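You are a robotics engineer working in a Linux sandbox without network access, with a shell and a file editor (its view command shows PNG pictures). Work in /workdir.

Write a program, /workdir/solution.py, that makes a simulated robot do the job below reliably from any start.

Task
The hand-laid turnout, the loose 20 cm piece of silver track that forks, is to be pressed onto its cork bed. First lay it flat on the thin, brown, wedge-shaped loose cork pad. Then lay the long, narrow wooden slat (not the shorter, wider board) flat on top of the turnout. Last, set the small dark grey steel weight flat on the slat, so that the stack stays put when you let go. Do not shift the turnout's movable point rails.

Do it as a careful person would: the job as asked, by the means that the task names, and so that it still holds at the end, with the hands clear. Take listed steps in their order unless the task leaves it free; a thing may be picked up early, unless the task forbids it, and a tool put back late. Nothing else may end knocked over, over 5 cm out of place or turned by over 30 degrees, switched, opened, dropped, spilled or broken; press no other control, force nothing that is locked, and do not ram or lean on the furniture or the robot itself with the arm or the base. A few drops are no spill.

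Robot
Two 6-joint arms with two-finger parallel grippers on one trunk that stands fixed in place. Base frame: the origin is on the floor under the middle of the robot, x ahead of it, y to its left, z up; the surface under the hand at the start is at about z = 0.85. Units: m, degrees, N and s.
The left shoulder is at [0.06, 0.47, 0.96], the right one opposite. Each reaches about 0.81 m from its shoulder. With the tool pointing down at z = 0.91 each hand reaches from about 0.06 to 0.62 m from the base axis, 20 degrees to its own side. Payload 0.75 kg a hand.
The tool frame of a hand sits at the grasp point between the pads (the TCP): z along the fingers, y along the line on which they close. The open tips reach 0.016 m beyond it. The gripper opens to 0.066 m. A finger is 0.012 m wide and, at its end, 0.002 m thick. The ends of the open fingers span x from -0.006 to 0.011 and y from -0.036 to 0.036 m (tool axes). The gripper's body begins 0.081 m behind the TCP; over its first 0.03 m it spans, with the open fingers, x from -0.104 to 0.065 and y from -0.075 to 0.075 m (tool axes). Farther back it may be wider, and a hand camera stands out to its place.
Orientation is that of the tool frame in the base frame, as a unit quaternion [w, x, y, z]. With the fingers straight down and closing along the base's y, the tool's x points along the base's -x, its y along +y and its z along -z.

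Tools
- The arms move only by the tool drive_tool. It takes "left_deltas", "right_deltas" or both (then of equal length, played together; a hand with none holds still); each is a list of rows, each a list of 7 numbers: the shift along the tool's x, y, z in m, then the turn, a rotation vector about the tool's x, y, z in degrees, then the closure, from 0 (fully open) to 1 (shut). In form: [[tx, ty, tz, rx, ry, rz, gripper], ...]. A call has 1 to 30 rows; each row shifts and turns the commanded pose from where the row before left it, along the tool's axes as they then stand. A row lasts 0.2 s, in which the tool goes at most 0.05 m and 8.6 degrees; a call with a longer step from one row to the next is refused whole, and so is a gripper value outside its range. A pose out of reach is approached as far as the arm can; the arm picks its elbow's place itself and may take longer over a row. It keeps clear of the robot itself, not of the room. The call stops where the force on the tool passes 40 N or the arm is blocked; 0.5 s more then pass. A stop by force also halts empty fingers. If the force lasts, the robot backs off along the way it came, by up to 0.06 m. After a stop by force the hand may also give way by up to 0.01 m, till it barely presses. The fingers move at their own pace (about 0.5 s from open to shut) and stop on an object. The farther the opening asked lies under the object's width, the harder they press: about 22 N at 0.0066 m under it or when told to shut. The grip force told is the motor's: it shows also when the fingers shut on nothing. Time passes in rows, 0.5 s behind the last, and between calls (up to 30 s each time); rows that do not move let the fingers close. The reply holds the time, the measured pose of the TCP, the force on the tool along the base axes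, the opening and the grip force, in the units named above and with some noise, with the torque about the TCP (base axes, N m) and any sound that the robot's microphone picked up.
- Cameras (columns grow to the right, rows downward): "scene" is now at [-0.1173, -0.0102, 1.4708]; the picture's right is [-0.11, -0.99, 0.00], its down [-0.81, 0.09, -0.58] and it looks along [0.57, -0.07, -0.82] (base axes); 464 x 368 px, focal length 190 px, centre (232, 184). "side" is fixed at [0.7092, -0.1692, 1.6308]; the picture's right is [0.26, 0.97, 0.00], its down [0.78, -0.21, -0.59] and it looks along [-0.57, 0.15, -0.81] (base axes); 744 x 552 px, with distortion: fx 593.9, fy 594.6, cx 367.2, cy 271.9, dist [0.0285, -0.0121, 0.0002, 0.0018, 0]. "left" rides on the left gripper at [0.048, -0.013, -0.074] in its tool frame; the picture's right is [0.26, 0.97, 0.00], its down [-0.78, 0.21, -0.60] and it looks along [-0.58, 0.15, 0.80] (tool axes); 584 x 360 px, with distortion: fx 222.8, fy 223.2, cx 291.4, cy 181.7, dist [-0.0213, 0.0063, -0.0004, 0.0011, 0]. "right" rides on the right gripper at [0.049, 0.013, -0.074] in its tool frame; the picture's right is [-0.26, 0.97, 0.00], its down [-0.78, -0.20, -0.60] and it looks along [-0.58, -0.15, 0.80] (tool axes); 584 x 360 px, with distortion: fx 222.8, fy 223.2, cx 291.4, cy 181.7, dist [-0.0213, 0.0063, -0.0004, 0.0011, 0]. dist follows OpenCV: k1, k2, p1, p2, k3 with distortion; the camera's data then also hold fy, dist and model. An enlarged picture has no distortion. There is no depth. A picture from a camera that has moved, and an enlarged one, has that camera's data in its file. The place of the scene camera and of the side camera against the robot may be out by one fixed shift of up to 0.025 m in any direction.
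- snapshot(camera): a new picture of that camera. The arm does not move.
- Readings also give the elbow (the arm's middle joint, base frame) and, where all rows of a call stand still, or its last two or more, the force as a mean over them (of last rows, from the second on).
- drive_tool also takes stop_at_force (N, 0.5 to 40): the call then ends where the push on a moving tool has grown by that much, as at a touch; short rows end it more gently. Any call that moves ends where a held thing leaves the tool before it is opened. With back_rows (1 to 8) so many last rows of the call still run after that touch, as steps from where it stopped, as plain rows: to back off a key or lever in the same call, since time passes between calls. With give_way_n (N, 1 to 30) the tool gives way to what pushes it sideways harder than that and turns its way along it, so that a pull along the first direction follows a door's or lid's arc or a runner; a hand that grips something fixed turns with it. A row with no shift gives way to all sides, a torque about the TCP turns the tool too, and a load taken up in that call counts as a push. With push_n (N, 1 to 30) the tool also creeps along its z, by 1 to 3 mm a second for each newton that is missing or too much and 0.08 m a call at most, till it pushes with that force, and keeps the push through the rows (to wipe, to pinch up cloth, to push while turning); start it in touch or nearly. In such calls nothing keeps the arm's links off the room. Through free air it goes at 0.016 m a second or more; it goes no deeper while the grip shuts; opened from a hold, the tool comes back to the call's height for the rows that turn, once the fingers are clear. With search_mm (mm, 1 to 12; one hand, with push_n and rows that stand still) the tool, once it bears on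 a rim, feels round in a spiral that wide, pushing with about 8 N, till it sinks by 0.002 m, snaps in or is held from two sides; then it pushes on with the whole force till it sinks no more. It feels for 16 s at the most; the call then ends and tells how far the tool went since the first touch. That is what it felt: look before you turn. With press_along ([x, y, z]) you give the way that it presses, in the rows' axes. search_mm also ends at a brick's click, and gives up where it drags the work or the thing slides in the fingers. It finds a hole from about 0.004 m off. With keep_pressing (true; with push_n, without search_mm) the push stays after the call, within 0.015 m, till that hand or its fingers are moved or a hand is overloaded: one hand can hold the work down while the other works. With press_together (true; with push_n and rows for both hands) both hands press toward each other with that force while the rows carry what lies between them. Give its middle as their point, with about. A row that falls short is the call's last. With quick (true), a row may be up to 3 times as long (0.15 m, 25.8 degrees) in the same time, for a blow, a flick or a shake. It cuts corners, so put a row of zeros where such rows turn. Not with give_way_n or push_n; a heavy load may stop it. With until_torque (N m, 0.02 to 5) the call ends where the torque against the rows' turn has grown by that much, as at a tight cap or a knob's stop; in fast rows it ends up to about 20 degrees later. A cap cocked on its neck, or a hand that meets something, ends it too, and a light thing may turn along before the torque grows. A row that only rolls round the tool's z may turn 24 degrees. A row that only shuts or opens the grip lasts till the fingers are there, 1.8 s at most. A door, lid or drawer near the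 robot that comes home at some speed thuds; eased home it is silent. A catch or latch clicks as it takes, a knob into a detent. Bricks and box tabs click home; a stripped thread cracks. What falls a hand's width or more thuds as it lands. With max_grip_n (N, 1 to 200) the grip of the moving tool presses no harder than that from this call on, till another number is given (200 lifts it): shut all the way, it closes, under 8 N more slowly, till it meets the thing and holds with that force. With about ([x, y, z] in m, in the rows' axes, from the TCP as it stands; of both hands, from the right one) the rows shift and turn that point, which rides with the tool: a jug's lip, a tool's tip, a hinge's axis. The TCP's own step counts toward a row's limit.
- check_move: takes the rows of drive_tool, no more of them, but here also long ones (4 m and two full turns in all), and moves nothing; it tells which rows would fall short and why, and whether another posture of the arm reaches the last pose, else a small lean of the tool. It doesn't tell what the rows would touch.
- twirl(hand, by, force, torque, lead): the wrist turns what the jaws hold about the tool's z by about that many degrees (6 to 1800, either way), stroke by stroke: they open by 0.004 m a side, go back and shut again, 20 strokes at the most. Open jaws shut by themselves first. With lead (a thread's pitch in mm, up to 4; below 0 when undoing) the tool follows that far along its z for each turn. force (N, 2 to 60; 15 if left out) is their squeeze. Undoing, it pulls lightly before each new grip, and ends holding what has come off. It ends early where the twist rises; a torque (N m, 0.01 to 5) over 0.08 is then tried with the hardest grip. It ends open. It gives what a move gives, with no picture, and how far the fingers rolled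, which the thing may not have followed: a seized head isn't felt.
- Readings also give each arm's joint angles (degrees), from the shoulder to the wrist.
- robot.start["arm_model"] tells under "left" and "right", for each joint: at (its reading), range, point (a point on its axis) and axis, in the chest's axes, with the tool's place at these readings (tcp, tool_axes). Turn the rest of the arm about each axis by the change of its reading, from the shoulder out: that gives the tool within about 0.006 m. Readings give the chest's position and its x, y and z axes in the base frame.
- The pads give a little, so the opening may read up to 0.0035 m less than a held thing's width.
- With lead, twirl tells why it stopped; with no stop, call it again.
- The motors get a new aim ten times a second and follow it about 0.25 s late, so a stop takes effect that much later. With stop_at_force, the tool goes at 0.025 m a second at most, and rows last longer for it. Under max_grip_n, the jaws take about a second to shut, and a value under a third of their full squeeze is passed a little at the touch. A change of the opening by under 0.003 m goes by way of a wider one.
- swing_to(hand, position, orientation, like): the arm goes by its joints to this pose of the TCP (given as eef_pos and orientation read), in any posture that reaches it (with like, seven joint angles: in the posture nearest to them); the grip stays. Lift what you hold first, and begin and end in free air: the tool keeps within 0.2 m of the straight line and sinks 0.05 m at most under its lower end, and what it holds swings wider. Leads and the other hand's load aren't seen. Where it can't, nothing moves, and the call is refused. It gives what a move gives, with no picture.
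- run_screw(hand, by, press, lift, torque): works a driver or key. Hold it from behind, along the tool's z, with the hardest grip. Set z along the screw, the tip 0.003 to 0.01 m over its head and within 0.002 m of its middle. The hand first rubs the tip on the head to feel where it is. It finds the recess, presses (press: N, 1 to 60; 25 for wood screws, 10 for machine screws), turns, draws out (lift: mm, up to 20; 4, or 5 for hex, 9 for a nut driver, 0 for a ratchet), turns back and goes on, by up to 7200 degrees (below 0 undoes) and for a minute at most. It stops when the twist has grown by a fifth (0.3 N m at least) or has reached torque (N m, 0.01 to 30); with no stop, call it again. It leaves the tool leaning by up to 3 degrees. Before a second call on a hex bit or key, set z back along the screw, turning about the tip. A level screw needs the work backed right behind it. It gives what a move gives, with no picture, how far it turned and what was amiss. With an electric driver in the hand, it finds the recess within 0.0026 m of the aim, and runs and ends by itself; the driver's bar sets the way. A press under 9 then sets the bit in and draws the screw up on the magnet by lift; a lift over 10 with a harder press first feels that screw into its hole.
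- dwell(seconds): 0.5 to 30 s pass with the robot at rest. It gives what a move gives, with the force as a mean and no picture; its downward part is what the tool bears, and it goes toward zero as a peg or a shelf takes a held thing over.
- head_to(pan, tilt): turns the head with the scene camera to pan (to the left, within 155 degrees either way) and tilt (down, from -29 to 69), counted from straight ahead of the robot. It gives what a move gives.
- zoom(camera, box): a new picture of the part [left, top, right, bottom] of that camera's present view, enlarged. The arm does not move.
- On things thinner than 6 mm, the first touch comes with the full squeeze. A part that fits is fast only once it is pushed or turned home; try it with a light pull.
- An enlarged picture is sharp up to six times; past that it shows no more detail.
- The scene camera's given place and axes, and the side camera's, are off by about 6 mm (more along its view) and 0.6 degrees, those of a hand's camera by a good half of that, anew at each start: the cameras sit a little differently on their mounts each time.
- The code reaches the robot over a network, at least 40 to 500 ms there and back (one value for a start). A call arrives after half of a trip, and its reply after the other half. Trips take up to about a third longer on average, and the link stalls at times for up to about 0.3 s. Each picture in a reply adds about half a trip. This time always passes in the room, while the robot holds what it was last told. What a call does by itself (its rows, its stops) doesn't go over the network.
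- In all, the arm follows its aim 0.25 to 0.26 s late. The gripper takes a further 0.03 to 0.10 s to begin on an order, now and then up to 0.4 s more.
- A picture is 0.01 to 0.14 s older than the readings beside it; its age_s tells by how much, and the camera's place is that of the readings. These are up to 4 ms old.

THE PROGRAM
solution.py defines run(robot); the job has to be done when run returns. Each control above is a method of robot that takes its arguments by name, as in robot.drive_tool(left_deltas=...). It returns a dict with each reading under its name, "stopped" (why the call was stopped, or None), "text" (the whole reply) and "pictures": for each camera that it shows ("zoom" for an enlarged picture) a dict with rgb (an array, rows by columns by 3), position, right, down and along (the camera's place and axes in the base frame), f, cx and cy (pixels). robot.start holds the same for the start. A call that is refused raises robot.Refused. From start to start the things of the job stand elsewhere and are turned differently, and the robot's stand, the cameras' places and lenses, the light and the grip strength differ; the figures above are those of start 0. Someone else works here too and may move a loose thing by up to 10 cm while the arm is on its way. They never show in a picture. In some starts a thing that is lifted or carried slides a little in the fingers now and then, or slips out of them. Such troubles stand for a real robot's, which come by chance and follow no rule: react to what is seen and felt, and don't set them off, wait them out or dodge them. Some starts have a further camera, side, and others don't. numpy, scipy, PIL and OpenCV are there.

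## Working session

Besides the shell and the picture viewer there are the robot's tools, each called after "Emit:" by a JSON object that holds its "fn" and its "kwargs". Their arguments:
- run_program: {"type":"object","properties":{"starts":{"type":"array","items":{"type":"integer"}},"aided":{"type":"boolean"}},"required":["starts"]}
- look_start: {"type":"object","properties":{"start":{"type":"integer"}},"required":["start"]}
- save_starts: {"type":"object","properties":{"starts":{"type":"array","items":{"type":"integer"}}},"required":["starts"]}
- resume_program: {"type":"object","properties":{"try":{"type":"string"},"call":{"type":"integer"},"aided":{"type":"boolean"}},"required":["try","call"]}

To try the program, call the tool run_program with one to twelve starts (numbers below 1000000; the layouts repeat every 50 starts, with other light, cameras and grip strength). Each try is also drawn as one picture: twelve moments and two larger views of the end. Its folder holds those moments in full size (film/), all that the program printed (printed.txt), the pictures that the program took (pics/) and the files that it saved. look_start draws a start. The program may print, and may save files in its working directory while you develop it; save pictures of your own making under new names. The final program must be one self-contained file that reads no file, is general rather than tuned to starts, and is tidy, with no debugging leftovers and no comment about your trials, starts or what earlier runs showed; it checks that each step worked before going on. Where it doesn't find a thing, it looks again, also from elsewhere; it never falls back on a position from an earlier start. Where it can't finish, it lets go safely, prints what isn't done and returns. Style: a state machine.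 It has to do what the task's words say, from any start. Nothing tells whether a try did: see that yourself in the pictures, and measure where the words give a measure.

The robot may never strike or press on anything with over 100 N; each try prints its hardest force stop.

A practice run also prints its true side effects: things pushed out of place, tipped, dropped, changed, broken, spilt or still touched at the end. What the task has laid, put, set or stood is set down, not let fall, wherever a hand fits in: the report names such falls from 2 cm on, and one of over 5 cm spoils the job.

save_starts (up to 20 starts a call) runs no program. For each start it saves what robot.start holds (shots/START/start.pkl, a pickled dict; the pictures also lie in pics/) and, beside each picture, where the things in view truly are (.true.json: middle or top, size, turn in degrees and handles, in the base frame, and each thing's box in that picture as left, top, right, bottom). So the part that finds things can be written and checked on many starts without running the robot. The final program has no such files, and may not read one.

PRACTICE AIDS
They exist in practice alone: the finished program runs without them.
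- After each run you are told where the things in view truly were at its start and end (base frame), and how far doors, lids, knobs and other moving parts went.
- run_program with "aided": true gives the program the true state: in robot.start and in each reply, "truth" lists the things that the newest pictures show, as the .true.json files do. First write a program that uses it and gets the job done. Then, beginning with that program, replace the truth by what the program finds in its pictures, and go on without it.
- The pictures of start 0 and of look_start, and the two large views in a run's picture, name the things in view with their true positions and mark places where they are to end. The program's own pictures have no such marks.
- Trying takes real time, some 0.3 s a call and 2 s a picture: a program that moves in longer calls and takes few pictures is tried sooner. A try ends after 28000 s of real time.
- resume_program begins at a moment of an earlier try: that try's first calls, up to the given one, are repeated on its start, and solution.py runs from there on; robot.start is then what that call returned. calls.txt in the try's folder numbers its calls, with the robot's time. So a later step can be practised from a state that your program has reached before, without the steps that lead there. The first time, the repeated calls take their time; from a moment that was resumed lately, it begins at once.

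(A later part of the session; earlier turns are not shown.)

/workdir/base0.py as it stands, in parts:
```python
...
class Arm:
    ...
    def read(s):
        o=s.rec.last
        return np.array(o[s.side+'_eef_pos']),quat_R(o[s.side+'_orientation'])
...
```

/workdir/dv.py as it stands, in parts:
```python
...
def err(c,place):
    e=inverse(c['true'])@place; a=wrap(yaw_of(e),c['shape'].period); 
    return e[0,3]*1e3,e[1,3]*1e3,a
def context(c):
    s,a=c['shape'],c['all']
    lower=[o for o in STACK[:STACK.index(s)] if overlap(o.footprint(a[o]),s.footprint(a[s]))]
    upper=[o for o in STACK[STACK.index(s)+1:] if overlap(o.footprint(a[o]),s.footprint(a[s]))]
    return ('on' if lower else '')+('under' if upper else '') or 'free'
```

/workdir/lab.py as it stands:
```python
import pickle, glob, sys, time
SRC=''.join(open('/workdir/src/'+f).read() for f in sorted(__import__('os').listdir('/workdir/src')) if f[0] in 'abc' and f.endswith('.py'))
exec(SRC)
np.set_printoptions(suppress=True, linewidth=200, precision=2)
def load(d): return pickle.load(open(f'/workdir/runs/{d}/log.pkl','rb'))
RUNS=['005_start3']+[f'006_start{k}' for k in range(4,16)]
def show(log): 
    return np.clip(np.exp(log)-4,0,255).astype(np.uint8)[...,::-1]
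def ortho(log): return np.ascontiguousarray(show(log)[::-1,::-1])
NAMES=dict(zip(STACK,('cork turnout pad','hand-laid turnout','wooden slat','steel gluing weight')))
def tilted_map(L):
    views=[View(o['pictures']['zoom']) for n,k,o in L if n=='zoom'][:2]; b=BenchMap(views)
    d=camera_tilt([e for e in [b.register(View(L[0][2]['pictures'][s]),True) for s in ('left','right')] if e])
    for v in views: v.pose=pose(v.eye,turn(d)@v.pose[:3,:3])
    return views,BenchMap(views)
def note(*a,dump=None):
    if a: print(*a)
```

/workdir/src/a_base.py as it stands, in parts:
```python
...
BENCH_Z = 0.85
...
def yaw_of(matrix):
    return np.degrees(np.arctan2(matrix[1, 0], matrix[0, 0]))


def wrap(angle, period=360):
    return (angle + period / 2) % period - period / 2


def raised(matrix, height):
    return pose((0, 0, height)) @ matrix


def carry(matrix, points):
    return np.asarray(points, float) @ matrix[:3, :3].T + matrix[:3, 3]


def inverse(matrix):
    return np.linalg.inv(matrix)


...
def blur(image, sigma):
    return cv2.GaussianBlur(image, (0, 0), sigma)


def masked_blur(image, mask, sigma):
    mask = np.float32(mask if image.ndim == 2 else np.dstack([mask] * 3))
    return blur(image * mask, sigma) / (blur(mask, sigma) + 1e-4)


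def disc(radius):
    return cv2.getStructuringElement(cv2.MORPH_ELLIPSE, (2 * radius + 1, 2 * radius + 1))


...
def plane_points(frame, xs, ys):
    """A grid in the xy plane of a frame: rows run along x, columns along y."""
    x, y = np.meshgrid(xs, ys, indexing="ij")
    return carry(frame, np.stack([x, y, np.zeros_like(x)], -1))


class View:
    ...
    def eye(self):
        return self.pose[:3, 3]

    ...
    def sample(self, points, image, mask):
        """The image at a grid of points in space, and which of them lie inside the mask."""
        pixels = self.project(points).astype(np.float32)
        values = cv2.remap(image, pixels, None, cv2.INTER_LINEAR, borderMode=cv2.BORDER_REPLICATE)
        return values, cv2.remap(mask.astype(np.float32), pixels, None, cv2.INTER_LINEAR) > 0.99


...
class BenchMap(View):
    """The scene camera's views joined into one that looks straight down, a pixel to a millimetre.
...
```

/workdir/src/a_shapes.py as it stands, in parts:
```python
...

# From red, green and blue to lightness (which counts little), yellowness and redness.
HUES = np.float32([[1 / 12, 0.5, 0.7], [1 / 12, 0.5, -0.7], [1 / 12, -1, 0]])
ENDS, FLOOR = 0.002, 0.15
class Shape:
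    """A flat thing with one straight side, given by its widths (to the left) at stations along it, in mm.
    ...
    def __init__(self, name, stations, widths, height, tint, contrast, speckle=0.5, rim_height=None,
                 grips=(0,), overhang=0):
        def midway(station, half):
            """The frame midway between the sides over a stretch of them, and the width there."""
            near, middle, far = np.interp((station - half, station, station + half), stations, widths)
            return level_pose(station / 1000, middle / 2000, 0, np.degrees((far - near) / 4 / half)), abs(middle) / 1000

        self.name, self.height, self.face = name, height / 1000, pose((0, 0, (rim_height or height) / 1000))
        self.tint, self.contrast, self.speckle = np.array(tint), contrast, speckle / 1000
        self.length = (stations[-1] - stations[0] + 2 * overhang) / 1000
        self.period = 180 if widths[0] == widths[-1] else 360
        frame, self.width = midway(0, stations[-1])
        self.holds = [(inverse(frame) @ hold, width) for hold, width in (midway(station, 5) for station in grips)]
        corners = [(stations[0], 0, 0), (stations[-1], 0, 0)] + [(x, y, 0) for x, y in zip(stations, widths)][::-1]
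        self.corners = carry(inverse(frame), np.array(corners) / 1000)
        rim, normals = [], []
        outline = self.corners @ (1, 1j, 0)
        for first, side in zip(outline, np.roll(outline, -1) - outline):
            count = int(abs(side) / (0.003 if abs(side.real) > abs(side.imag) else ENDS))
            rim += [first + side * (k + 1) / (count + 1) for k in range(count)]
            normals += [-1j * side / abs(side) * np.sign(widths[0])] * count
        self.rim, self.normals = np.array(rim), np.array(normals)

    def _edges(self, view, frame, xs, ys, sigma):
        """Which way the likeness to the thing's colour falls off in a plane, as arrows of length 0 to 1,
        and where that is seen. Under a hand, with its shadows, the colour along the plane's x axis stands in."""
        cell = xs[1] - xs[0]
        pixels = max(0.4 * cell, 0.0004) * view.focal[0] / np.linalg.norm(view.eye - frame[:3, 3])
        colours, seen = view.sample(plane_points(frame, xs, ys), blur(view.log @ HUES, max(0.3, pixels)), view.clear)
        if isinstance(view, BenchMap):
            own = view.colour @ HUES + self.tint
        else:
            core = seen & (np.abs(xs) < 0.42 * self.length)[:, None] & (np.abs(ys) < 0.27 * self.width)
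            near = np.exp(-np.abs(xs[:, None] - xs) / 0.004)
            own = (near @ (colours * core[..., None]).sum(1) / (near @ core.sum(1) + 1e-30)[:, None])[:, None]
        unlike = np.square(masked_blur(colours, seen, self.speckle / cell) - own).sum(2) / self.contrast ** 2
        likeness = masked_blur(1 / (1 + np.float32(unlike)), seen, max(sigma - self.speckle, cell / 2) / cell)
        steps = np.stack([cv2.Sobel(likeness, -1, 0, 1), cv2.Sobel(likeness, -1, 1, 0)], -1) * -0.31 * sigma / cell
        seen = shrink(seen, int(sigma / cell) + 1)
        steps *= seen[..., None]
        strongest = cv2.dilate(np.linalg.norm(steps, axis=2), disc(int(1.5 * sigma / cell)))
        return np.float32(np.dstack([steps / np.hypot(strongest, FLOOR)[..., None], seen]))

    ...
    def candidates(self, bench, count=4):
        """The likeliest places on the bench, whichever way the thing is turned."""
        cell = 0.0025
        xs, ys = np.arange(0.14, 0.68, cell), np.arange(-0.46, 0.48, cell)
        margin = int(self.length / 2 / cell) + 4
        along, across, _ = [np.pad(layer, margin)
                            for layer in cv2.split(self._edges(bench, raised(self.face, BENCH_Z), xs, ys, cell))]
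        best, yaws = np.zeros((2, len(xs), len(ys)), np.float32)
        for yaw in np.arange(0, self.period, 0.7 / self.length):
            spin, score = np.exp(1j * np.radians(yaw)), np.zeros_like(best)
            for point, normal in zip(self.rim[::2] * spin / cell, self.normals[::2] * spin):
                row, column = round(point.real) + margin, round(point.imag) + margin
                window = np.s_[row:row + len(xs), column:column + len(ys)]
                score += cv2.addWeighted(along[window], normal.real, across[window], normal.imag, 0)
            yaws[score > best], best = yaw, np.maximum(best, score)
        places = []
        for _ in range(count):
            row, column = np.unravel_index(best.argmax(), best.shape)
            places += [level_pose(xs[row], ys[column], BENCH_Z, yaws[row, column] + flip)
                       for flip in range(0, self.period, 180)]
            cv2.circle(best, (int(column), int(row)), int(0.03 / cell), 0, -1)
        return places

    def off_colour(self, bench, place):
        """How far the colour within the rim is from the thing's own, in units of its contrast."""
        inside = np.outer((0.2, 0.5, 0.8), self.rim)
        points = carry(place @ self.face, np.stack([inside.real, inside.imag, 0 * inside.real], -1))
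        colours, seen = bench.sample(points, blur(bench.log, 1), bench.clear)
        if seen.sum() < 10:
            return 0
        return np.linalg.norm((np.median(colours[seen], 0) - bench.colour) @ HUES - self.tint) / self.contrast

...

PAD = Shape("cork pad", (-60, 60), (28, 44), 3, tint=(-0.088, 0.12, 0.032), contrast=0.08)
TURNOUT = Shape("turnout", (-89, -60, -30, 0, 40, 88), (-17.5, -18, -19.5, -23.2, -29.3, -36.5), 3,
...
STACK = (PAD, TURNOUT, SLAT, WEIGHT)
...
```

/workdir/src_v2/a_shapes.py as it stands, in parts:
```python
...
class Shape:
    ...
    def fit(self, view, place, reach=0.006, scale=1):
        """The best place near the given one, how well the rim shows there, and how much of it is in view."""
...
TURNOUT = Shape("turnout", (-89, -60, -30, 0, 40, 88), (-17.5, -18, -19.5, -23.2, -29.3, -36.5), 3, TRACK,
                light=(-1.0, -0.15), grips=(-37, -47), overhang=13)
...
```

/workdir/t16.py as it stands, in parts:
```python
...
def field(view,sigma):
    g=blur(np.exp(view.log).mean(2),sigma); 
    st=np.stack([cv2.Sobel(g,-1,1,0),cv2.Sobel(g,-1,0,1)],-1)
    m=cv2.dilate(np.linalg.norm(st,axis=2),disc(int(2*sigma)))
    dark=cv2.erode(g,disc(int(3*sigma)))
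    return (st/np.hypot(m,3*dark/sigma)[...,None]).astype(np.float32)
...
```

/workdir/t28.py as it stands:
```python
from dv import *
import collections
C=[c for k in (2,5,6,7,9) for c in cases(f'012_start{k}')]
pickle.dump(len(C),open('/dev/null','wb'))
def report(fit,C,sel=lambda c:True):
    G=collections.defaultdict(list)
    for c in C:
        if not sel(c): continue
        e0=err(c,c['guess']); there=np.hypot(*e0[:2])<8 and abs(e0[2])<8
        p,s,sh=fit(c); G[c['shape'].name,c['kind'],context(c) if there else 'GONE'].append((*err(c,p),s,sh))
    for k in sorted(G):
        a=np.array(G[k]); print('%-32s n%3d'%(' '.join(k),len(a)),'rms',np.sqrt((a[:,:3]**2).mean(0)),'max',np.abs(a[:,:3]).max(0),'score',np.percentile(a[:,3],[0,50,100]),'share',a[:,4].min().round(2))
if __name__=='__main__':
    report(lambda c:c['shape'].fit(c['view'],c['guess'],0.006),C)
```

```bash
cd /workdir; cat > t32.py <<'EOF'
from t28 import *
import dv,lab
T=[c for c in C if c['shape'] is TURNOUT and np.hypot(*err(c,c['guess'])[:2])<9 and 'under' not in context(c)]
def test(name,**kw):
    a=dict(stations=(-89, -60, -30, 0, 40, 88),widths=(-17.5, -18, -19.5, -23.2, -29.3, -36.5),height=3,tint=(-0.11, -0.16, -0.028), contrast=0.17, speckle=1.3, rim_height=1.3, grips=(-37, -47), overhang=13); a.update(kw)
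    sh=Shape('turnout',**a); G=collections.defaultdict(list)
    for c in T:
        p,s,_=sh.fit(c['view'],c['guess']); eye=carry(inverse(c['true']),c['view'].eye)
        G[c['kind'],'+x' if eye[0]>0 else '-x'].append((*err(c,p),s))
    print(name,kw)
    for k in sorted(G): a=np.array(G[k]); print('   ',k,len(a),'mean',a.mean(0),'sd',a.std(0)[:3],'min score %.2f'%a[:,3].min())
test('base')
test('c',contrast=0.22)
test('c',contrast=0.22,speckle=1.6)
test('w',contrast=0.2,widths=tuple(np.array((-17.5, -18, -19.5, -23.2, -29.3, -36.5))+1))
test('h',contrast=0.2,rim_height=2)
EOF
python3 t32.py
```

```text
base {}
    ('confirm', '+x') 17 mean [ 1.91 -0.17 -0.35  0.76] sd [1.3  0.4  0.36] min score 0.69
    ('confirm', '-x') 9 mean [ 2.97  0.23 -0.24  0.75] sd [0.68 0.5  0.21] min score 0.74
    ('known', '+x') 9 mean [ 4.21 -0.13 -0.04  0.68] sd [1.89 0.45 0.3 ] min score 0.65
    ('known', '-x') 5 mean [ 2.95 -0.35 -0.17  0.64] sd [0.36 1.15 0.32] min score 0.44
    ('load', '+x') 21 mean [ 0.96  0.34 -0.43  0.72] sd [1.58 0.7  0.71] min score 0.63
    ('load', '-x') 6 mean [2.84 0.55 0.88 0.59] sd [1.61 0.69 0.39] min score 0.53
c {'contrast': 0.22}
    ('confirm', '+x') 17 mean [ 1.49  0.01 -0.12  0.79] sd [0.81 0.29 0.3 ] min score 0.72
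    ('confirm', '-x') 9 mean [ 3.19  0.23 -0.24  0.77] sd [0.38 0.46 0.18] min score 0.74
    ('known', '+x') 9 mean [ 2.5  -0.02  0.05  0.71] sd [0.5  0.5  0.37] min score 0.69
    ('known', '-x') 5 mean [ 3.07 -0.24 -0.19  0.65] sd [0.35 1.08 0.32] min score 0.44
    ('load', '+x') 21 mean [ 0.85  0.31 -0.37  0.72] sd [1.66 0.58 0.59] min score 0.62
    ('load', '-x') 6 mean [2.17 0.44 0.88 0.57] sd [1.95 0.63 0.36] min score 0.52
c {'contrast': 0.22, 'speckle': 1.6}
    ('confirm', '+x') 17 mean [ 1.37 -0.03 -0.17  0.79] sd [0.82 0.31 0.33] min score 0.74
    ('confirm', '-x') 9 mean [ 3.16  0.21 -0.18  0.77] sd [0.39 0.43 0.23] min score 0.75
    ('known', '+x') 9 mean [ 2.6  -0.05  0.06  0.73] sd [0.51 0.5  0.37] min score 0.71
    ('known', '-x') 5 mean [ 3.11 -0.17 -0.17  0.67] sd [0.37 0.99 0.32] min score 0.46
    ('load', '+x') 21 mean [ 0.75  0.31 -0.46  0.74] sd [1.64 0.56 0.53] min score 0.67
    ('load', '-x') 6 mean [2.05 0.42 0.86 0.57] sd [2.14 0.63 0.34] min score 0.53
w {'contrast': 0.2, 'widths': (np.float64(-16.5), np.float64(-17.0), np.float64(-18.5), np.float64(-22.2), np.float64(-28.3), np.float64(-35.5))}
    ('confirm', '+x') 17 mean [ 1.5   0.06 -0.04  0.83] sd [0.8  0.23 0.3 ] min score 0.72
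    ('confirm', '-x') 9 mean [ 2.63  0.24 -0.13  0.79] sd [1.2  0.41 0.28] min score 0.76
    ('known', '+x') 9 mean [ 2.38 -0.01  0.03  0.76] sd [0.44 0.45 0.34] min score 0.71
    ('known', '-x') 5 mean [ 2.95 -0.05 -0.06  0.66] sd [0.42 0.85 0.46] min score 0.44
    ('load', '+x') 21 mean [ 0.69  0.29 -0.35  0.76] sd [1.6  0.43 0.46] min score 0.70
    ('load', '-x') 6 mean [2.67 0.12 0.71 0.58] sd [2.55 0.63 0.4 ] min score 0.47
h {'contrast': 0.2, 'rim_height': 2}
    ('confirm', '+x') 17 mean [ 2.31 -0.11 -0.19  0.78] sd [1.2  0.34 0.28] min score 0.72
    ('confirm', '-x') 9 mean [ 1.97  0.3  -0.2   0.76] sd [0.83 0.42 0.18] min score 0.73
    ('known', '+x') 9 mean [ 2.55 -0.3   0.04  0.7 ] sd [0.5  0.2  0.35] min score 0.68
    ('known', '-x') 5 mean [ 2.58 -0.54 -0.19  0.66] sd [0.2  0.81 0.3 ] min score 0.45
    ('load', '+x') 21 mean [ 1.46  0.26 -0.3   0.72] sd [1.53 0.66 0.61] min score 0.64
    ('load', '-x') 6 mean [2.79 0.5  0.85 0.58] sd [1.48 0.8  0.39] min score 0.50
```

```bash
cd /workdir; python3 - <<'EOF'
p='src/a_shapes.py'; s=open(p).read()
a=s.index('    def _edges('); b=s.index('        unlike = ')
s=s[:a]+'''    def _edges(self, view, frame, xs, ys, sigma, own=None):
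        """Which way the likeness to the thing's colour falls off in a plane, as arrows of length 0 to 1,
        and where that is seen. If no colour is given, the one along the plane's x axis stands in."""
        cell = xs[1] - xs[0]
        pixels = max(0.4 * cell, 0.0004) * view.focal[0] / np.linalg.norm(view.eye - frame[:3, 3])
        colours, seen = view.sample(plane_points(frame, xs, ys), blur(view.log @ HUES, max(0.3, pixels)), view.clear)
        if own is None:
            core = seen * np.outer(np.abs(xs) < 0.42 * self.length, np.exp(-(ys / (0.2 * self.width)) ** 2))
            near = np.exp(-np.abs(xs[:, None] - xs) / 0.004)
            own = (near @ (colours * core[..., None]).sum(1) / (near @ core.sum(1) + 1e-30)[:, None])[:, None]
'''+s[b:]
s=s.replace('''        along, across, _ = [np.pad(layer, margin)
                            for layer in cv2.split(self._edges(bench, raised(self.face, BENCH_Z), xs, ys, cell))]
''','''        field = self._edges(bench, raised(self.face, BENCH_Z), xs, ys, cell, bench.colour @ HUES + self.tint)
        along, across = np.pad(field[..., 0], margin), np.pad(field[..., 1], margin)
''')
s=s.replace("self.rim, self.normals = np.array(rim), np.array(normals)","self.normals = np.array(normals)\n        self.rim = np.array(rim) - 0.0004 * self.normals")
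s=s.replace("(-89, -60, -30, 0, 40, 88)","(-87, -60, -30, 0, 40, 90)").replace("-29.3, -36.5)","-29.3, -36.8)").replace("contrast=0.17, speckle=1.3, rim_height=1.3","contrast=0.21, speckle=1.5, rim_height=1.8")
open(p,'w').write(s)
EOF
python3 t28.py
cat > t33.py <<'EOF'
from dv import *
S=pickle.load(open('maps.pkl','rb'))
for run,d,places,truth in S:
    b=BenchMap.__new__(BenchMap); b.__dict__.update(d); out=run
    for sh in STACK:
        t=time.time(); good,bad=[],[]
        for g in sh.candidates(b):
            p,s,share=sh.fit(b,g); e=inverse(places[sh.name])@p
            (good if np.hypot(*e[:2,3])<0.008 and abs(wrap(yaw_of(e),sh.period))<6 else bad).append((s*share,sh.off_colour(b,p),e[0,3]*1e3,e[1,3]*1e3))
        g=max(good,default=(0,0,0,0)); bb=max(bad); b2=max([x for x in bad if x[1]<0.7],default=(0,0))
        out+=' | %s %.2f c%.2f (%.1f %.1f) bad %.2f c%.2f; %.2f'%(sh.name[:4],*g,*bb[:2],b2[0])
    print(out)
print(time.time()-t)
EOF
python3 t33.py
```

```text
cork pad confirm free            n  9 rms [1.38 0.76 0.82] max [2.8  1.66 2.11] score [0.86 0.9  0.94] share 0.23
cork pad known free              n  8 rms [0.46 0.35 0.3 ] max [0.86 0.63 0.75] score [0.78 0.79 0.84] share 0.96
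cork pad known under             n 26 rms [2.62 2.88 2.73] max [5.53 7.59 6.63] score [0.36 0.65 0.9 ] share 0.17
slat confirm free                n 18 rms [1.41 0.71 0.51] max [2.41 1.15 1.06] score [0.72 0.8  0.86] share 0.74
slat confirm on                  n  7 rms [0.78 0.83 0.42] max [1.44 1.01 0.88] score [0.83 0.89 0.9 ] share 0.47
slat known free                  n 22 rms [0.95 0.88 0.43] max [2.55 1.37 0.89] score [0.72 0.76 0.83] share 1.0
slat known on                    n 10 rms [0.44 0.83 0.37] max [0.6  1.27 0.66] score [0.83 0.85 0.86] share 1.0
slat known onunder               n  2 rms [0.34 0.45 0.4 ] max [0.47 0.63 0.52] score [0.78 0.81 0.83] share 0.71
slat load free                   n 16 rms [1.94 0.64 0.37] max [4.65 1.2  0.81] score [0.6  0.74 0.89] share 0.55
slat load on                     n  4 rms [1.35 0.74 0.36] max [1.66 1.06 0.56] score [0.76 0.79 0.85] share 0.6
turnout confirm GONE             n  9 rms [68.8  29.44 14.15] max [77.22 62.32 29.82] score [0.06 0.21 0.22] share 0.54
turnout confirm free             n 12 rms [1.15 0.41 0.2 ] max [2.13 0.94 0.49] score [0.76 0.79 0.84] share 0.5
turnout confirm on               n 14 rms [1.28 0.28 0.31] max [3.81 0.81 0.55] score [0.74 0.84 0.86] share 0.27
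turnout known GONE               n  8 rms [67.89 31.34 14.9 ] max [76.18 62.35 29.48] score [0.06 0.21 0.26] share 1.0
turnout known on                 n 14 rms [1.01 0.49 0.34] max [1.76 1.01 0.59] score [0.54 0.76 0.82] share 0.96
turnout known onunder            n 12 rms [3.75 7.99 2.94] max [ 7.24 10.44  4.79] score [0.32 0.44 0.49] share 0.33
turnout load free                n 13 rms [2.07 0.64 0.7 ] max [4.58 0.99 1.45] score [0.52 0.78 0.81] share 0.37
turnout load on                  n 14 rms [2.4  0.46 0.66] max [5.59 0.82 1.07] score [0.52 0.74 0.8 ] share 0.31
weight confirm free              n  8 rms [0.52 0.29 0.44] max [0.86 0.36 0.64] score [0.94 0.95 0.96] share 1.0
weight known free                n 32 rms [0.39 0.57 0.51] max [0.69 1.11 0.81] score [0.87 0.92 0.94] share 1.0
weight known on                  n  2 rms [0.27 0.29 0.31] max [0.37 0.42 0.41] score [0.93 0.93 0.93] share 1.0
weight load free                 n  8 rms [0.87 0.88 2.12] max [1.41 1.57 3.18] score [0.8  0.9  0.93] share 0.43
weight load on                   n  2 rms [0.78 0.75 3.05] max [1.08 1.06 4.13] score [0.87 0.88 0.9 ] share 0.5
005_start3 | cork 0.80 c0.10 (0.4 -0.2) bad 0.55 c0.91; 0.50 | turn 0.71 c0.07 (0.4 0.3) bad 0.53 c0.16; 0.53 | slat 0.79 c0.16 (-1.3 0.5) bad 0.60 c0.15; 0.60 | weig 0.94 c0.13 (-0.2 -0.2) bad 0.72 c0.69; 0.72
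006_start4 | cork 0.82 c0.09 (0.5 -0.1) bad 0.63 c0.93; 0.51 | turn 0.76 c0.14 (1.0 0.2) bad 0.52 c0.18; 0.52 | slat 0.73 c0.04 (2.3 0.3) bad 0.56 c0.07; 0.56 | weig 0.92 c0.09 (0.2 -0.2) bad 0.49 c0.87; 0.45
006_start5 | cork 0.80 c0.12 (0.4 -0.7) bad 0.54 c0.87; 0.35 | turn 0.48 c0.20 (0.4 0.9) bad 0.39 c0.11; 0.39 | slat 0.80 c0.12 (-1.4 0.0) bad 0.57 c0.13; 0.57 | weig 0.88 c0.15 (0.4 0.1) bad 0.76 c0.64; 0.76
006_start6 | cork 0.81 c0.08 (-0.9 -0.3) bad 0.50 c0.85; 0.45 | turn 0.62 c0.18 (0.9 0.3) bad 0.42 c0.87; 0.38 | slat 0.73 c0.08 (-1.7 -0.6) bad 0.59 c0.08; 0.59 | weig 0.93 c0.09 (0.2 -0.3) bad 0.53 c1.00; 0.27
006_start7 | cork 0.84 c0.29 (-0.9 0.3) bad 0.50 c0.90; 0.48 | turn 0.72 c0.05 (0.6 0.2) bad 0.47 c0.09; 0.47 | slat 0.79 c0.07 (0.2 0.5) bad 0.57 c0.05; 0.57 | weig 0.92 c0.21 (-0.4 -0.2) bad 0.72 c0.55; 0.72
006_start8 | cork 0.82 c0.06 (0.5 -0.1) bad 0.45 c0.91; 0.44 | turn 0.74 c0.12 (1.0 0.3) bad 0.51 c0.12; 0.51 | slat 0.74 c0.07 (-0.1 0.4) bad 0.59 c0.08; 0.59 | weig 0.93 c0.04 (0.2 -0.1) bad 0.51 c0.97; 0.49
006_start9 | cork 0.79 c0.09 (0.1 0.2) bad 0.48 c0.07; 0.48 | turn 0.75 c0.12 (1.1 0.0) bad 0.51 c0.16; 0.51 | slat 0.74 c0.03 (0.4 0.1) bad 0.54 c0.02; 0.54 | weig 0.94 c0.03 (0.1 -0.2) bad 0.53 c1.05; 0.33
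006_start10 | cork 0.68 c0.03 (-0.1 0.0) bad 0.51 c0.92; 0.45 | turn 0.75 c0.14 (0.6 0.2) bad 0.53 c0.19; 0.53 | slat 0.68 c0.03 (-0.3 0.6) bad 0.54 c0.03; 0.54 | weig 0.93 c0.18 (-0.1 -0.0) bad 0.48 c0.54; 0.48
006_start11 | cork 0.82 c0.06 (0.6 -0.7) bad 0.55 c0.90; 0.47 | turn 0.61 c0.08 (0.9 0.4) bad 0.47 c0.05; 0.47 | slat 0.83 c0.06 (-0.1 -0.2) bad 0.61 c0.02; 0.61 | weig 0.92 c0.10 (-0.1 0.0) bad 0.51 c1.02; 0.41
006_start12 | cork 0.78 c0.17 (-0.7 -0.5) bad 0.48 c0.84; 0.46 | turn 0.58 c0.10 (-0.1 -0.4) bad 0.39 c0.14; 0.39 | slat 0.74 c0.11 (0.3 0.8) bad 0.55 c0.08; 0.55 | weig 0.92 c0.06 (-0.3 -0.2) bad 0.76 c0.68; 0.76
006_start13 | cork 0.89 c0.12 (0.3 -0.1) bad 0.52 c0.89; 0.45 | turn 0.72 c0.05 (0.8 0.1) bad 0.52 c0.13; 0.52 | slat 0.74 c0.12 (-0.7 0.3) bad 0.54 c0.06; 0.54 | weig 0.92 c0.05 (-0.1 -0.2) bad 0.53 c1.01; 0.32
006_start14 | cork 0.77 c0.08 (0.5 0.2) bad 0.51 c0.92; 0.49 | turn 0.75 c0.18 (0.9 0.1) bad 0.51 c0.24; 0.51 | slat 0.69 c0.06 (1.8 -1.0) bad 0.55 c0.00; 0.55 | weig 0.93 c0.18 (-0.5 -0.3) bad 0.75 c0.62; 0.75
006_start15 | cork 0.84 c0.23 (0.6 0.2) bad 0.48 c0.85; 0.46 | turn 0.73 c0.05 (0.7 -0.0) bad 0.50 c0.08; 0.50 | slat 0.77 c0.13 (0.5 0.0) bad 0.60 c0.05; 0.60 | weig 0.93 c0.18 (-0.4 -0.3) bad 0.75 c0.63; 0.75
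012_start0 | cork 0.82 c0.23 (0.7 0.0) bad 0.56 c0.88; 0.45 | turn 0.00 c0.00 (0.0 0.0) bad 0.49 c0.19; 0.49 | slat 0.78 c0.08 (0.6 -0.2) bad 0.61 c0.06; 0.61 | weig 0.92 c0.14 (0.1 -0.2) bad 0.74 c0.59; 0.74
012_start2 | cork 0.83 c0.05 (0.8 -0.1) bad 0.64 c0.08; 0.64 | turn 0.76 c0.12 (1.1 -0.0) bad 0.51 c0.09; 0.51 | slat 0.74 c0.03 (1.9 0.3) bad 0.56 c0.05; 0.56 | weig 0.93 c0.08 (0.1 -0.2) bad 0.72 c0.64; 0.72
0.25168824195861816
```

```bash
cd /workdir; python3 - <<'EOF'
p='src/a_shapes.py'; s=open(p).read()
a=s.index('# From red, green'); b=s.index('        def midway')
s=s[:a]+'''# From the logarithms of red, green and blue to lightness (which counts little), yellowness and redness.
HUES = np.float32([[1 / 12, 0.5, 0.7], [1 / 12, 0.5, -0.7], [1 / 12, -1, 0]])


class Shape:
    """A flat thing with one straight side, given by its widths (to the left) at stations along it, in mm.

    Its frame lies in the middle of its underside, with x toward the wider end. Its tint is its
    colour against the bench top's, in HUES; its mix of the HUES is higher on it than around it.
    """

    def __init__(self, name, stations, widths, height, tint, tolerance, mix=None, rim_height=None,
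                 grips=(0,), overhang=0):
'''+s[b:]
s=s.replace("self.tint, self.contrast, self.speckle = np.array(tint), contrast, speckle / 1000","self.tint, self.tolerance, self.mix = np.array(tint), tolerance, mix")
s=s.replace("else ENDS","else 0.002")
s=s.replace("self.normals = np.array(normals)\n        self.rim = np.array(rim) - 0.0004 * self.normals","self.rim, self.normals = np.array(rim), np.array(normals)")
a=s.index('    def _edges('); b=s.index('        steps = np.stack([cv2.Sobel(likeness')
s=s[:a]+'''    def _shade(self, colours, seen, xs, ys, own):
        """A value that is higher on the thing than around it."""
        if self.mix:
            return colours @ np.float32(self.mix)
        if own is None:     # with no mix, the likeness to the colour along its middle line, which shadows change
            core = seen & (np.abs(xs) < 0.42 * self.length)[:, None] & (np.abs(ys) < 0.27 * self.width)
            near = np.exp(-np.abs(xs[:, None] - xs) / 0.004)
            own = (near @ (colours * core[..., None]).sum(1) / (near @ core.sum(1) + 1e-30)[:, None])[:, None]
        return np.float32(0.5 / (1 + np.square((masked_blur(colours, seen, 1) - own) / 0.07).sum(2)))

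    def _edges(self, view, frame, xs, ys, sigma, own=None):
        """Which way the shade falls off in a plane, as arrows of length 0 to 1, and where that is seen."""
        cell = xs[1] - xs[0]
        pixels = cell * view.focal[0] / np.linalg.norm(view.eye - frame[:3, 3])
        colours, seen = view.sample(plane_points(frame, xs, ys), blur(view.log @ HUES, max(0.3, 0.4 * pixels)),
                                    view.clear)
        shade = masked_blur(self._shade(colours, seen, xs, ys, own), seen, sigma / cell)
'''+s[b:].replace('cv2.Sobel(likeness','cv2.Sobel(shade').replace('FLOOR','0.07')
s=s.replace("in units of its contrast","in units of the tolerance").replace("/ self.contrast","/ self.tolerance")
a=s.index('PAD = Shape'); b=s.index('STACK = ')
s=s[:a]+'''PAD = Shape("cork pad", (-60, 60), (28, 44), 3, tint=(-0.088, 0.12, 0.032), tolerance=0.045, mix=(-1.2, 1, 0))
TURNOUT = Shape("turnout", (-87, -60, -30, 0, 40, 90), (-17.5, -18, -19.5, -23.2, -29.3, -36.8), 3,
                tint=(-0.11, -0.16, -0.028), tolerance=0.13, mix=(-1.0, -1, 0), rim_height=1.8,
                grips=(-37, -47), overhang=13)
SLAT = Shape("slat", (-84, 84), (32, 32), 4, tint=(-0.033, 0.087, 0), tolerance=0.035,
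             grips=(0, -15, 15, -30, 30, -50, 50))
WEIGHT = Shape("weight", (-25, 25), (25, 25), 20, tint=(-0.058, -0.38, -0.078), tolerance=0.09, mix=(0, -1, 0))
'''+s[b:]
open(p,'w').write(s)
EOF
python3 t28.py; python3 t33.py
```

```text
cork pad confirm free            n  9 rms [4.6  1.16 1.23] max [6.09 1.66 3.32] score [0.72 0.84 0.86] share 0.24
cork pad known free              n  8 rms [2.41 1.62 0.24] max [6.54 1.92 0.53] score [0.56 0.68 0.69] share 0.96
cork pad known under             n 26 rms [2.38 4.87 2.09] max [ 6.67 14.12  5.12] score [0.15 0.87 0.92] share 0.32
slat confirm free                n 18 rms [1.21 0.67 0.45] max [2.03 1.08 0.75] score [0.84 0.89 0.92] share 0.74
slat confirm on                  n  7 rms [0.51 0.92 0.22] max [1.07 1.16 0.52] score [0.89 0.93 0.94] share 0.44
slat known free                  n 22 rms [0.83 1.1  0.47] max [1.65 1.67 0.94] score [0.82 0.86 0.89] share 1.0
slat known on                    n 10 rms [0.62 0.87 0.37] max [0.94 1.39 0.77] score [0.84 0.88 0.93] share 1.0
slat known onunder               n  2 rms [0.45 0.59 0.4 ] max [0.62 0.78 0.57] score [0.91 0.91 0.92] share 0.72
slat load free                   n 16 rms [1.62 0.6  0.28] max [4.05 1.16 0.55] score [0.76 0.87 0.94] share 0.53
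slat load on                     n  4 rms [1.28 0.7  0.33] max [1.66 1.04 0.35] score [0.9  0.91 0.91] share 0.6
turnout confirm GONE             n  9 rms [69.97 29.22 12.98] max [75.05 65.4  27.92] score [0.02 0.26 0.29] share 0.53
turnout confirm free             n 12 rms [0.44 0.38 0.19] max [0.81 0.79 0.4 ] score [0.77 0.81 0.84] share 0.5
turnout confirm on               n 14 rms [1.17 0.21 0.38] max [3.43 0.58 0.59] score [0.8  0.84 0.89] share 0.27
turnout known GONE               n  8 rms [70.96 29.03 14.02] max [79.94 57.5  28.  ] score [0.04 0.25 0.27] share 1.0
turnout known on                 n 14 rms [1.13 1.03 0.64] max [1.8  1.84 1.25] score [0.65 0.75 0.81] share 0.96
turnout known onunder            n 12 rms [4.17 7.33 2.5 ] max [ 9.85 10.11  4.36] score [0.19 0.44 0.5 ] share 0.06
turnout load free                n 13 rms [3.38 0.77 1.01] max [5.88 1.21 1.62] score [0.58 0.71 0.77] share 0.39
turnout load on                  n 14 rms [1.99 1.32 0.98] max [5.74 2.55 1.97] score [0.61 0.7  0.78] share 0.31
weight confirm free              n  8 rms [0.56 0.27 0.51] max [0.86 0.39 0.81] score [0.92 0.94 0.94] share 1.0
weight known free                n 32 rms [0.48 0.66 0.48] max [0.76 1.26 0.72] score [0.89 0.9  0.92] share 1.0
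weight known on                  n  2 rms [0.22 0.37 0.58] max [0.3  0.49 0.76] score [0.91 0.91 0.91] share 1.0
weight load free                 n  8 rms [0.89 1.37 1.84] max [1.54 2.31 3.01] score [0.7  0.88 0.92] share 0.47
weight load on                   n  2 rms [1.09 0.75 0.86] max [1.23 0.97 1.21] score [0.78 0.85 0.92] share 0.5
005_start3 | cork 0.66 c0.18 (-0.1 1.7) bad 0.63 c3.70; 0.52 | turn 0.76 c0.13 (-0.9 0.1) bad 0.65 c0.25; 0.65 | slat 0.86 c0.33 (-1.7 0.1) bad 0.64 c0.34; 0.64 | weig 0.93 c0.31 (-0.0 0.0) bad 0.63 c1.68; 0.00
006_start4 | cork 0.69 c0.17 (-0.8 1.4) bad 0.60 c6.94; 0.48 | turn 0.79 c0.21 (-0.8 0.2) bad 0.62 c0.34; 0.62 | slat 0.82 c0.15 (1.7 0.0) bad 0.62 c0.23; 0.62 | weig 0.90 c0.22 (-0.1 -0.0) bad 0.48 c1.32; 0.00
006_start5 | cork 0.64 c0.24 (-2.0 0.5) bad 0.62 c4.98; 0.44 | turn 0.56 c0.40 (-0.5 1.0) bad 0.56 c0.25; 0.56 | slat 0.86 c0.17 (-1.3 -0.3) bad 0.62 c0.14; 0.62 | weig 0.90 c0.36 (0.0 0.0) bad 0.73 c1.52; 0.00
006_start6 | cork 0.56 c0.10 (1.2 1.7) bad 0.63 c4.07; 0.41 | turn 0.67 c0.37 (-0.9 0.1) bad 0.61 c0.31; 0.61 | slat 0.84 c0.13 (-0.6 -0.9) bad 0.63 c0.12; 0.63 | weig 0.90 c0.22 (-0.0 0.0) bad 0.51 c2.46; 0.00
006_start7 | cork 0.61 c0.50 (0.8 -1.7) bad 0.61 c3.53; 0.38 | turn 0.78 c0.12 (-1.0 0.1) bad 0.62 c0.14; 0.62 | slat 0.85 c0.11 (0.3 0.7) bad 0.48 c1.40; 0.00 | weig 0.90 c0.51 (-0.1 -0.1) bad 0.69 c1.31; 0.00
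006_start8 | cork 0.66 c0.11 (-0.6 -2.1) bad 0.64 c3.35; 0.45 | turn 0.78 c0.12 (-0.8 0.1) bad 0.64 c0.23; 0.64 | slat 0.87 c0.13 (0.3 0.7) bad 0.64 c0.18; 0.64 | weig 0.91 c0.09 (0.0 0.0) bad 0.68 c1.61; 0.00
006_start9 | cork 0.68 c0.19 (0.0 2.3) bad 0.60 c1.54; 0.55 | turn 0.79 c0.15 (-0.8 0.0) bad 0.64 c0.21; 0.64 | slat 0.86 c0.12 (1.1 -0.2) bad 0.60 c0.07; 0.60 | weig 0.91 c0.07 (-0.0 0.1) bad 0.65 c1.59; 0.00
006_start10 | cork 0.73 c0.06 (-2.1 -0.2) bad 0.65 c4.14; 0.50 | turn 0.79 c0.18 (-0.9 0.1) bad 0.63 c0.33; 0.63 | slat 0.80 c0.07 (0.5 0.6) bad 0.60 c0.05; 0.60 | weig 0.91 c0.43 (-0.1 -0.0) bad 0.68 c1.57; 0.00
006_start11 | cork 0.63 c0.11 (-1.5 0.6) bad 0.63 c3.83; 0.45 | turn 0.70 c0.14 (-0.8 0.1) bad 0.63 c0.09; 0.63 | slat 0.89 c0.16 (-0.5 -0.5) bad 0.65 c0.12; 0.65 | weig 0.90 c0.23 (0.0 0.0) bad 0.66 c1.75; 0.00
006_start12 | cork 0.59 c0.30 (0.6 1.5) bad 0.53 c7.58; 0.48 | turn 0.69 c0.15 (-1.0 -0.1) bad 0.57 c0.21; 0.57 | slat 0.86 c0.26 (0.7 0.6) bad 0.62 c0.18; 0.62 | weig 0.91 c0.14 (-0.0 0.0) bad 0.67 c1.64; 0.00
006_start13 | cork 0.68 c0.20 (-1.3 1.5) bad 0.65 c4.08; 0.45 | turn 0.77 c0.06 (-0.8 0.1) bad 0.64 c0.20; 0.64 | slat 0.85 c0.13 (-1.0 -0.1) bad 0.60 c0.14; 0.60 | weig 0.90 c0.11 (-0.1 -0.0) bad 0.69 c1.60; 0.00
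006_start14 | cork 0.71 c0.13 (0.2 1.9) bad 0.66 c4.43; 0.49 | turn 0.78 c0.27 (-0.9 0.0) bad 0.63 c0.42; 0.63 | slat 0.82 c0.09 (0.8 -0.8) bad 0.64 c0.03; 0.64 | weig 0.90 c0.43 (-0.1 0.0) bad 0.68 c1.49; 0.00
006_start15 | cork 0.65 c0.46 (-0.7 -1.7) bad 0.63 c5.09; 0.45 | turn 0.78 c0.09 (-0.9 -0.1) bad 0.64 c0.11; 0.64 | slat 0.86 c0.11 (1.2 -0.3) bad 0.63 c0.06; 0.63 | weig 0.91 c0.42 (-0.1 -0.0) bad 0.71 c1.50; 0.00
012_start0 | cork 0.59 c0.46 (-0.3 -2.5) bad 0.53 c1.54; 0.47 | turn 0.58 c0.35 (-0.9 1.1) bad 0.61 c0.27; 0.61 | slat 0.88 c0.21 (1.0 -0.5) bad 0.65 c0.16; 0.65 | weig 0.91 c0.33 (0.0 -0.0) bad 0.67 c1.42; 0.00
012_start2 | cork 0.68 c0.12 (-0.6 -1.7) bad 0.53 c6.32; 0.46 | turn 0.79 c0.12 (-0.7 -0.1) bad 0.63 c0.23; 0.63 | slat 0.82 c0.12 (1.5 0.0) bad 0.44 c2.62; 0.00 | weig 0.91 c0.18 (0.0 0.1) bad 0.69 c1.54; 0.00
0.23631906509399414
```

```bash
cd /workdir; python3 - <<'EOF'
p='src/a_shapes.py'; s=open(p).read()
a=s.index('    def _shade('); b=s.index('        steps = np.stack([cv2.Sobel(shade')
s=s[:a]+'''    def _shade(self, view, colours, seen, xs, ys):
        """A value that is higher on the thing than around it: its mix, or else the likeness to its colour."""
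        if self.mix:
            return colours @ np.float32(self.mix)
        if isinstance(view, BenchMap):
            own = view.colour @ HUES + self.tint
        else:               # a hand casts shadows, so the colour along the thing's middle line stands in
            core = seen & (np.abs(xs) < 0.42 * self.length)[:, None] & (np.abs(ys) < 0.27 * self.width)
            near = np.exp(-np.abs(xs[:, None] - xs) / 0.004)
            own = (near @ (colours * core[..., None]).sum(1) / (near @ core.sum(1) + 1e-30)[:, None])[:, None]
        return np.float32(0.5 / (1 + np.square((masked_blur(colours, seen, 1) - own) / 0.075).sum(2)))

    def _edges(self, view, frame, xs, ys, sigma):
        """Which way the shade falls off in a plane, as arrows of length 0 to 1, and where that is seen."""
        cell = xs[1] - xs[0]
        pixels = cell * view.focal[0] / np.linalg.norm(view.eye - frame[:3, 3])
        colours, seen = view.sample(plane_points(frame, xs, ys), blur(view.log @ HUES, max(0.3, 0.4 * pixels)),
                                    view.clear)
        shade = masked_blur(self._shade(view, colours, seen, xs, ys), seen, sigma / cell)
        if self.mix: shade = cv2.morphologyEx(shade, cv2.MORPH_OPEN, disc(int(OPEN / cell)))
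'''+s[b:]
s=s.replace(", cell, bench.colour @ HUES + self.tint)",", cell)").replace(", mix=(-1.2, 1, 0)","").replace("mix=(-1.0, -1, 0)","mix=(-1.8, -0.85, 0)").replace("class Shape:","OPEN = 0.003\nclass Shape:")
open(p,'w').write(s)
EOF
python3 t28.py | grep -v slat; python3 t33.py | cut -c1-125
```

```text
cork pad confirm free            n  9 rms [3.87 0.79 0.87] max [5.87 1.64 1.89] score [0.87 0.92 0.94] share 0.23
cork pad known free              n  8 rms [0.48 0.56 0.17] max [0.91 0.95 0.41] score [0.84 0.88 0.88] share 0.97
cork pad known under             n 26 rms [1.14 1.59 1.09] max [2.44 4.59 3.48] score [0.13 0.84 0.94] share 0.09
turnout confirm GONE             n  9 rms [70.68 28.67 13.39] max [77.08 62.79 28.21] score [0.02 0.27 0.31] share 0.53
turnout confirm free             n 12 rms [0.86 0.38 0.23] max [1.53 0.86 0.47] score [0.81 0.85 0.87] share 0.5
turnout confirm on               n 14 rms [1.54 0.56 0.69] max [4.96 1.57 1.65] score [0.72 0.84 0.87] share 0.27
turnout known GONE               n  8 rms [72.33 29.52 14.46] max [77.06 59.23 28.64] score [0.01 0.24 0.25] share 1.0
turnout known on                 n 14 rms [1.29 1.71 0.41] max [1.81 2.47 0.71] score [0.72 0.76 0.81] share 0.96
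turnout known onunder            n 12 rms [3.77 8.47 2.54] max [ 5.58 10.64  4.36] score [0.3  0.6  0.64] share 0.19
turnout load free                n 13 rms [3.25 0.67 0.82] max [5.42 1.06 1.62] score [0.6  0.75 0.85] share 0.39
turnout load on                  n 14 rms [2.69 1.34 0.9 ] max [5.92 2.37 1.67] score [0.61 0.75 0.81] share 0.31
weight confirm free              n  8 rms [0.53 0.21 0.52] max [0.79 0.28 0.81] score [0.92 0.94 0.94] share 1.0
weight known free                n 32 rms [0.48 0.66 0.49] max [0.76 1.26 0.72] score [0.89 0.9  0.92] share 1.0
weight known on                  n  2 rms [0.22 0.37 0.29] max [0.3  0.49 0.33] score [0.91 0.91 0.91] share 1.0
weight load free                 n  8 rms [0.89 1.53 1.88] max [1.62 2.31 3.01] score [0.62 0.88 0.9 ] share 0.47
weight load on                   n  2 rms [1.11 1.58 0.86] max [1.31 2.04 1.21] score [0.77 0.77 0.78] share 0.58
005_start3 | cork 0.88 c0.20 (-0.0 -0.3) bad 0.57 c0.19; 0.57 | turn 0.83 c0.15 (-0.4 0.2) bad 0.54 c0.12; 0.54 | slat 0.88 c
006_start4 | cork 0.86 c0.18 (0.0 -0.1) bad 0.59 c1.71; 0.56 | turn 0.82 c0.20 (-0.2 0.2) bad 0.49 c0.23; 0.49 | slat 0.83 c0
006_start5 | cork 0.83 c0.20 (0.5 -0.5) bad 0.54 c1.49; 0.44 | turn 0.78 c0.39 (-0.5 -0.1) bad 0.58 c0.23; 0.58 | slat 0.84 c
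006_start6 | cork 0.84 c0.14 (-0.8 -0.5) bad 0.52 c0.08; 0.52 | turn 0.79 c0.37 (-0.3 0.0) bad 0.53 c0.35; 0.53 | slat 0.82 c
006_start7 | cork 0.86 c0.49 (-0.8 0.6) bad 0.54 c0.51; 0.54 | turn 0.82 c0.11 (-0.5 0.1) bad 0.50 c0.12; 0.50 | slat 0.84 c0
006_start8 | cork 0.86 c0.09 (-0.0 0.2) bad 0.53 c0.14; 0.53 | turn 0.83 c0.14 (-0.3 0.1) bad 0.53 c0.11; 0.53 | slat 0.86 c0
006_start9 | cork 0.88 c0.15 (0.1 0.0) bad 0.54 c0.12; 0.54 | turn 0.83 c0.17 (-0.1 0.0) bad 0.51 c0.17; 0.51 | slat 0.82 c0.
006_start10 | cork 0.87 c0.06 (-0.1 -0.1) bad 0.55 c0.08; 0.55 | turn 0.82 c0.19 (-0.3 0.1) bad 0.52 c0.30; 0.52 | slat 0.80 
006_start11 | cork 0.86 c0.10 (0.7 -0.7) bad 0.53 c0.14; 0.53 | turn 0.82 c0.14 (-0.4 0.1) bad 0.54 c0.04; 0.54 | slat 0.89 c
006_start12 | cork 0.81 c0.30 (-0.4 -0.7) bad 0.50 c0.30; 0.50 | turn 0.79 c0.21 (-0.5 -0.1) bad 0.47 c0.23; 0.47 | slat 0.84
006_start13 | cork 0.87 c0.21 (0.4 -0.4) bad 0.52 c1.58; 0.51 | turn 0.83 c0.08 (-0.5 0.1) bad 0.52 c0.17; 0.52 | slat 0.84 c
006_start14 | cork 0.86 c0.12 (0.1 0.4) bad 0.54 c0.16; 0.54 | turn 0.82 c0.31 (-0.4 0.0) bad 0.50 c0.34; 0.50 | slat 0.81 c0
006_start15 | cork 0.86 c0.41 (0.4 0.6) bad 0.55 c1.53; 0.49 | turn 0.81 c0.08 (-0.3 -0.1) bad 0.51 c0.18; 0.51 | slat 0.85 c
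012_start0 | cork 0.87 c0.40 (0.3 0.3) bad 0.50 c0.42; 0.50 | turn 0.78 c0.41 (-0.4 0.0) bad 0.56 c0.27; 0.56 | slat 0.86 c0.
012_start2 | cork 0.84 c0.08 (0.4 0.2) bad 0.54 c0.11; 0.54 | turn 0.83 c0.13 (-0.3 -0.1) bad 0.52 c0.19; 0.52 | slat 0.82 c0
0.35430097579956055
```

```bash
cd /workdir; grep -n "nothing to land" runs/012_start2/trace.txt; n=$(grep "nothing to land" runs/012_start2/trace.txt | awk '{print $1}'); python3 tr.py 012_start2 $((n-28)) $((n)) | cut -c1-200; echo; python3 tr.py 012_start7 84 109 | cut -c1-160
```

```text
128: 97 158.1 TROUBLE the right hand finds nothing to land on
69 drive  down -2.5 [-0.62 -1.15 0.98] [-0.41 0.03 -0.07] ; landed [-0.63 -1.26 0.98] [-0.41 0.03 -0.07] ;let_go  << S(306, -13, 853, -91.0, 1, 6)
70 drive   << S(306, -13, 852, -91.0, 0, 4)
72 swing survey
74 zoom decide ; known weight [0. 0. 0.] 0.0 score 0.92 share 1.00 ; known slat [0.35 1.85 0. ] -0.2 score 0.81 share 1.00 ; known turnout [-0.07 -0.19 0. ] 0.1 score 0.75 share 1.00 ; known cork pad 
76 snaps  look [-1.23 0.74 0.52] [-0.02 -0.05 0.04] False ; confirm slat [ 0.35 -0.35 0. ] 0.9 score 0.60 share 0.82
78 snaps  look [ 0.3 0.49 -0.9 ] [-0.07 0.01 -0.06] False ; confirm slat [ 0.65 -0.35 0. ] 0.9 score 0.61 share 0.79 ; settle [ 0.34 0.33 -12.52] [ 0.29 -0.03 -0.16]
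79 drive  settle [ 0.06 0.05 -7.13] [ 0.29 -0.03 -0.16] ;grasp
80 drive  down 4.8 [-0.79 -0.7 0.45] [-0.13 0.03 0. ]
81 drive  rub 0.0 0.1
82 drive  down -1.0 [-1.39 -0.6 0.65] [-0.13 0.19 -0.16]
83 drive  rub 0.7 0.4
84 drive  down -2.0 [-1.3 0.4 0.66] [ 0.12 0.11 -0.16]
85 drive  rub 0.1 -0.1
86 drive  down -3.0 [-1.59 0.6 0.75] [ 0.12 0.27 -0.16]
87 drive  rub 0.0 0.0
88 drive  down -4.0 [-1.39 0.7 0.65] [ 0.12 0.27 -0.16]
89 drive  rub 0.1 0.1
90 drive  down -5.0 [-1.79 0.59 0.75] [ 0.2 0.35 -0.49]
91 drive  rub 0.1 -0.7
92 drive  down -6.0 [-2. 0.89 0.66] [ 0.28 0.27 -0.41]
93 drive  rub 0.1 -0.4
94 drive  down -7.0 [-2.01 0.79 0.67] [ 0.52 0.02 -0.24]
95 drive  rub 0.1 -0.9
96 drive  down -8.0 [-2.21 0.79 0.47] [ 0.44 -0.05 -0.41]
97 drive  rub 0.1 -0.9 ;TROUBLE the right hand finds nothing to land on ;recover ;let_go

84 drive  settle [-0.18 0.32 -8.91] [ 0.06 -0.13 -0.13] ;grasp
85 drive  down 5.9 [ 0.39 -0.6 6.79] [-0.3 0.22 0.47]
86 drive  down 4.0 [-0.52 -1.53 3.68] [-0.15 -0.22 0.12]
87 drive  down 2.4 [0.06 0.71 1.46] [0.06 0.02 0.24]
88 drive  rub 0.1 0.0
89 drive  down -0.5 [ 0.55 1.23 -0.05] [0.18 0.03 0.01]
90 drive  rub 0.2 0.0
91 drive  down -1.5 [ 0.53 2.23 -0.37] [ 0.51 0.18 -0.11]
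92 drive  rub 0.1 0.1
93 drive  down -2.5 [ 0.33 2.43 -0.26] [0.38 0.28 0.01]
94 drive  rub 0.1 -0.3
95 drive  down -3.5 [ 0.33 2.83 -0.25] [ 0.28 0.16 -0.11]
96 drive  rub 0.1 -0.5
97 drive  down -4.5 [ 0.53 2.74 -0.45] [ 0.28 0.16 -0.22]
98 drive  rub 0.0 -0.5
99 drive  down -5.5 [ 0.73 3.15 -0.45] [ 0.17 0.15 -0.22]
100 drive  rub 0.0 -0.5
101 drive  down -6.5 [ 0.64 3.04 -0.44] [ 0.06 0.02 -0.45]
102 drive  rub 0.0 -0.2
103 drive  down -7.5 [ 0.53 3.03 -0.33] [ 0.2 -0.2 -0.57]
104 drive  rub 2.7 1.0
105 drive  pinch 7 38.7 5.1
106 drive  pinch 7 38.2 4.4
107 drive  pinch 11 35.3 7.2
108 drive  pinch 16 31.5 15.6  << S(398, 223, 852, 5.0, 0, 4)
109 drive  squeeze 30.8 31.5 ; grasped [ 0.86 0.93 -0.24] [-0.02 -0.33 0.01]  << S(398, 223, 852, 5.0, 0, 5)
```

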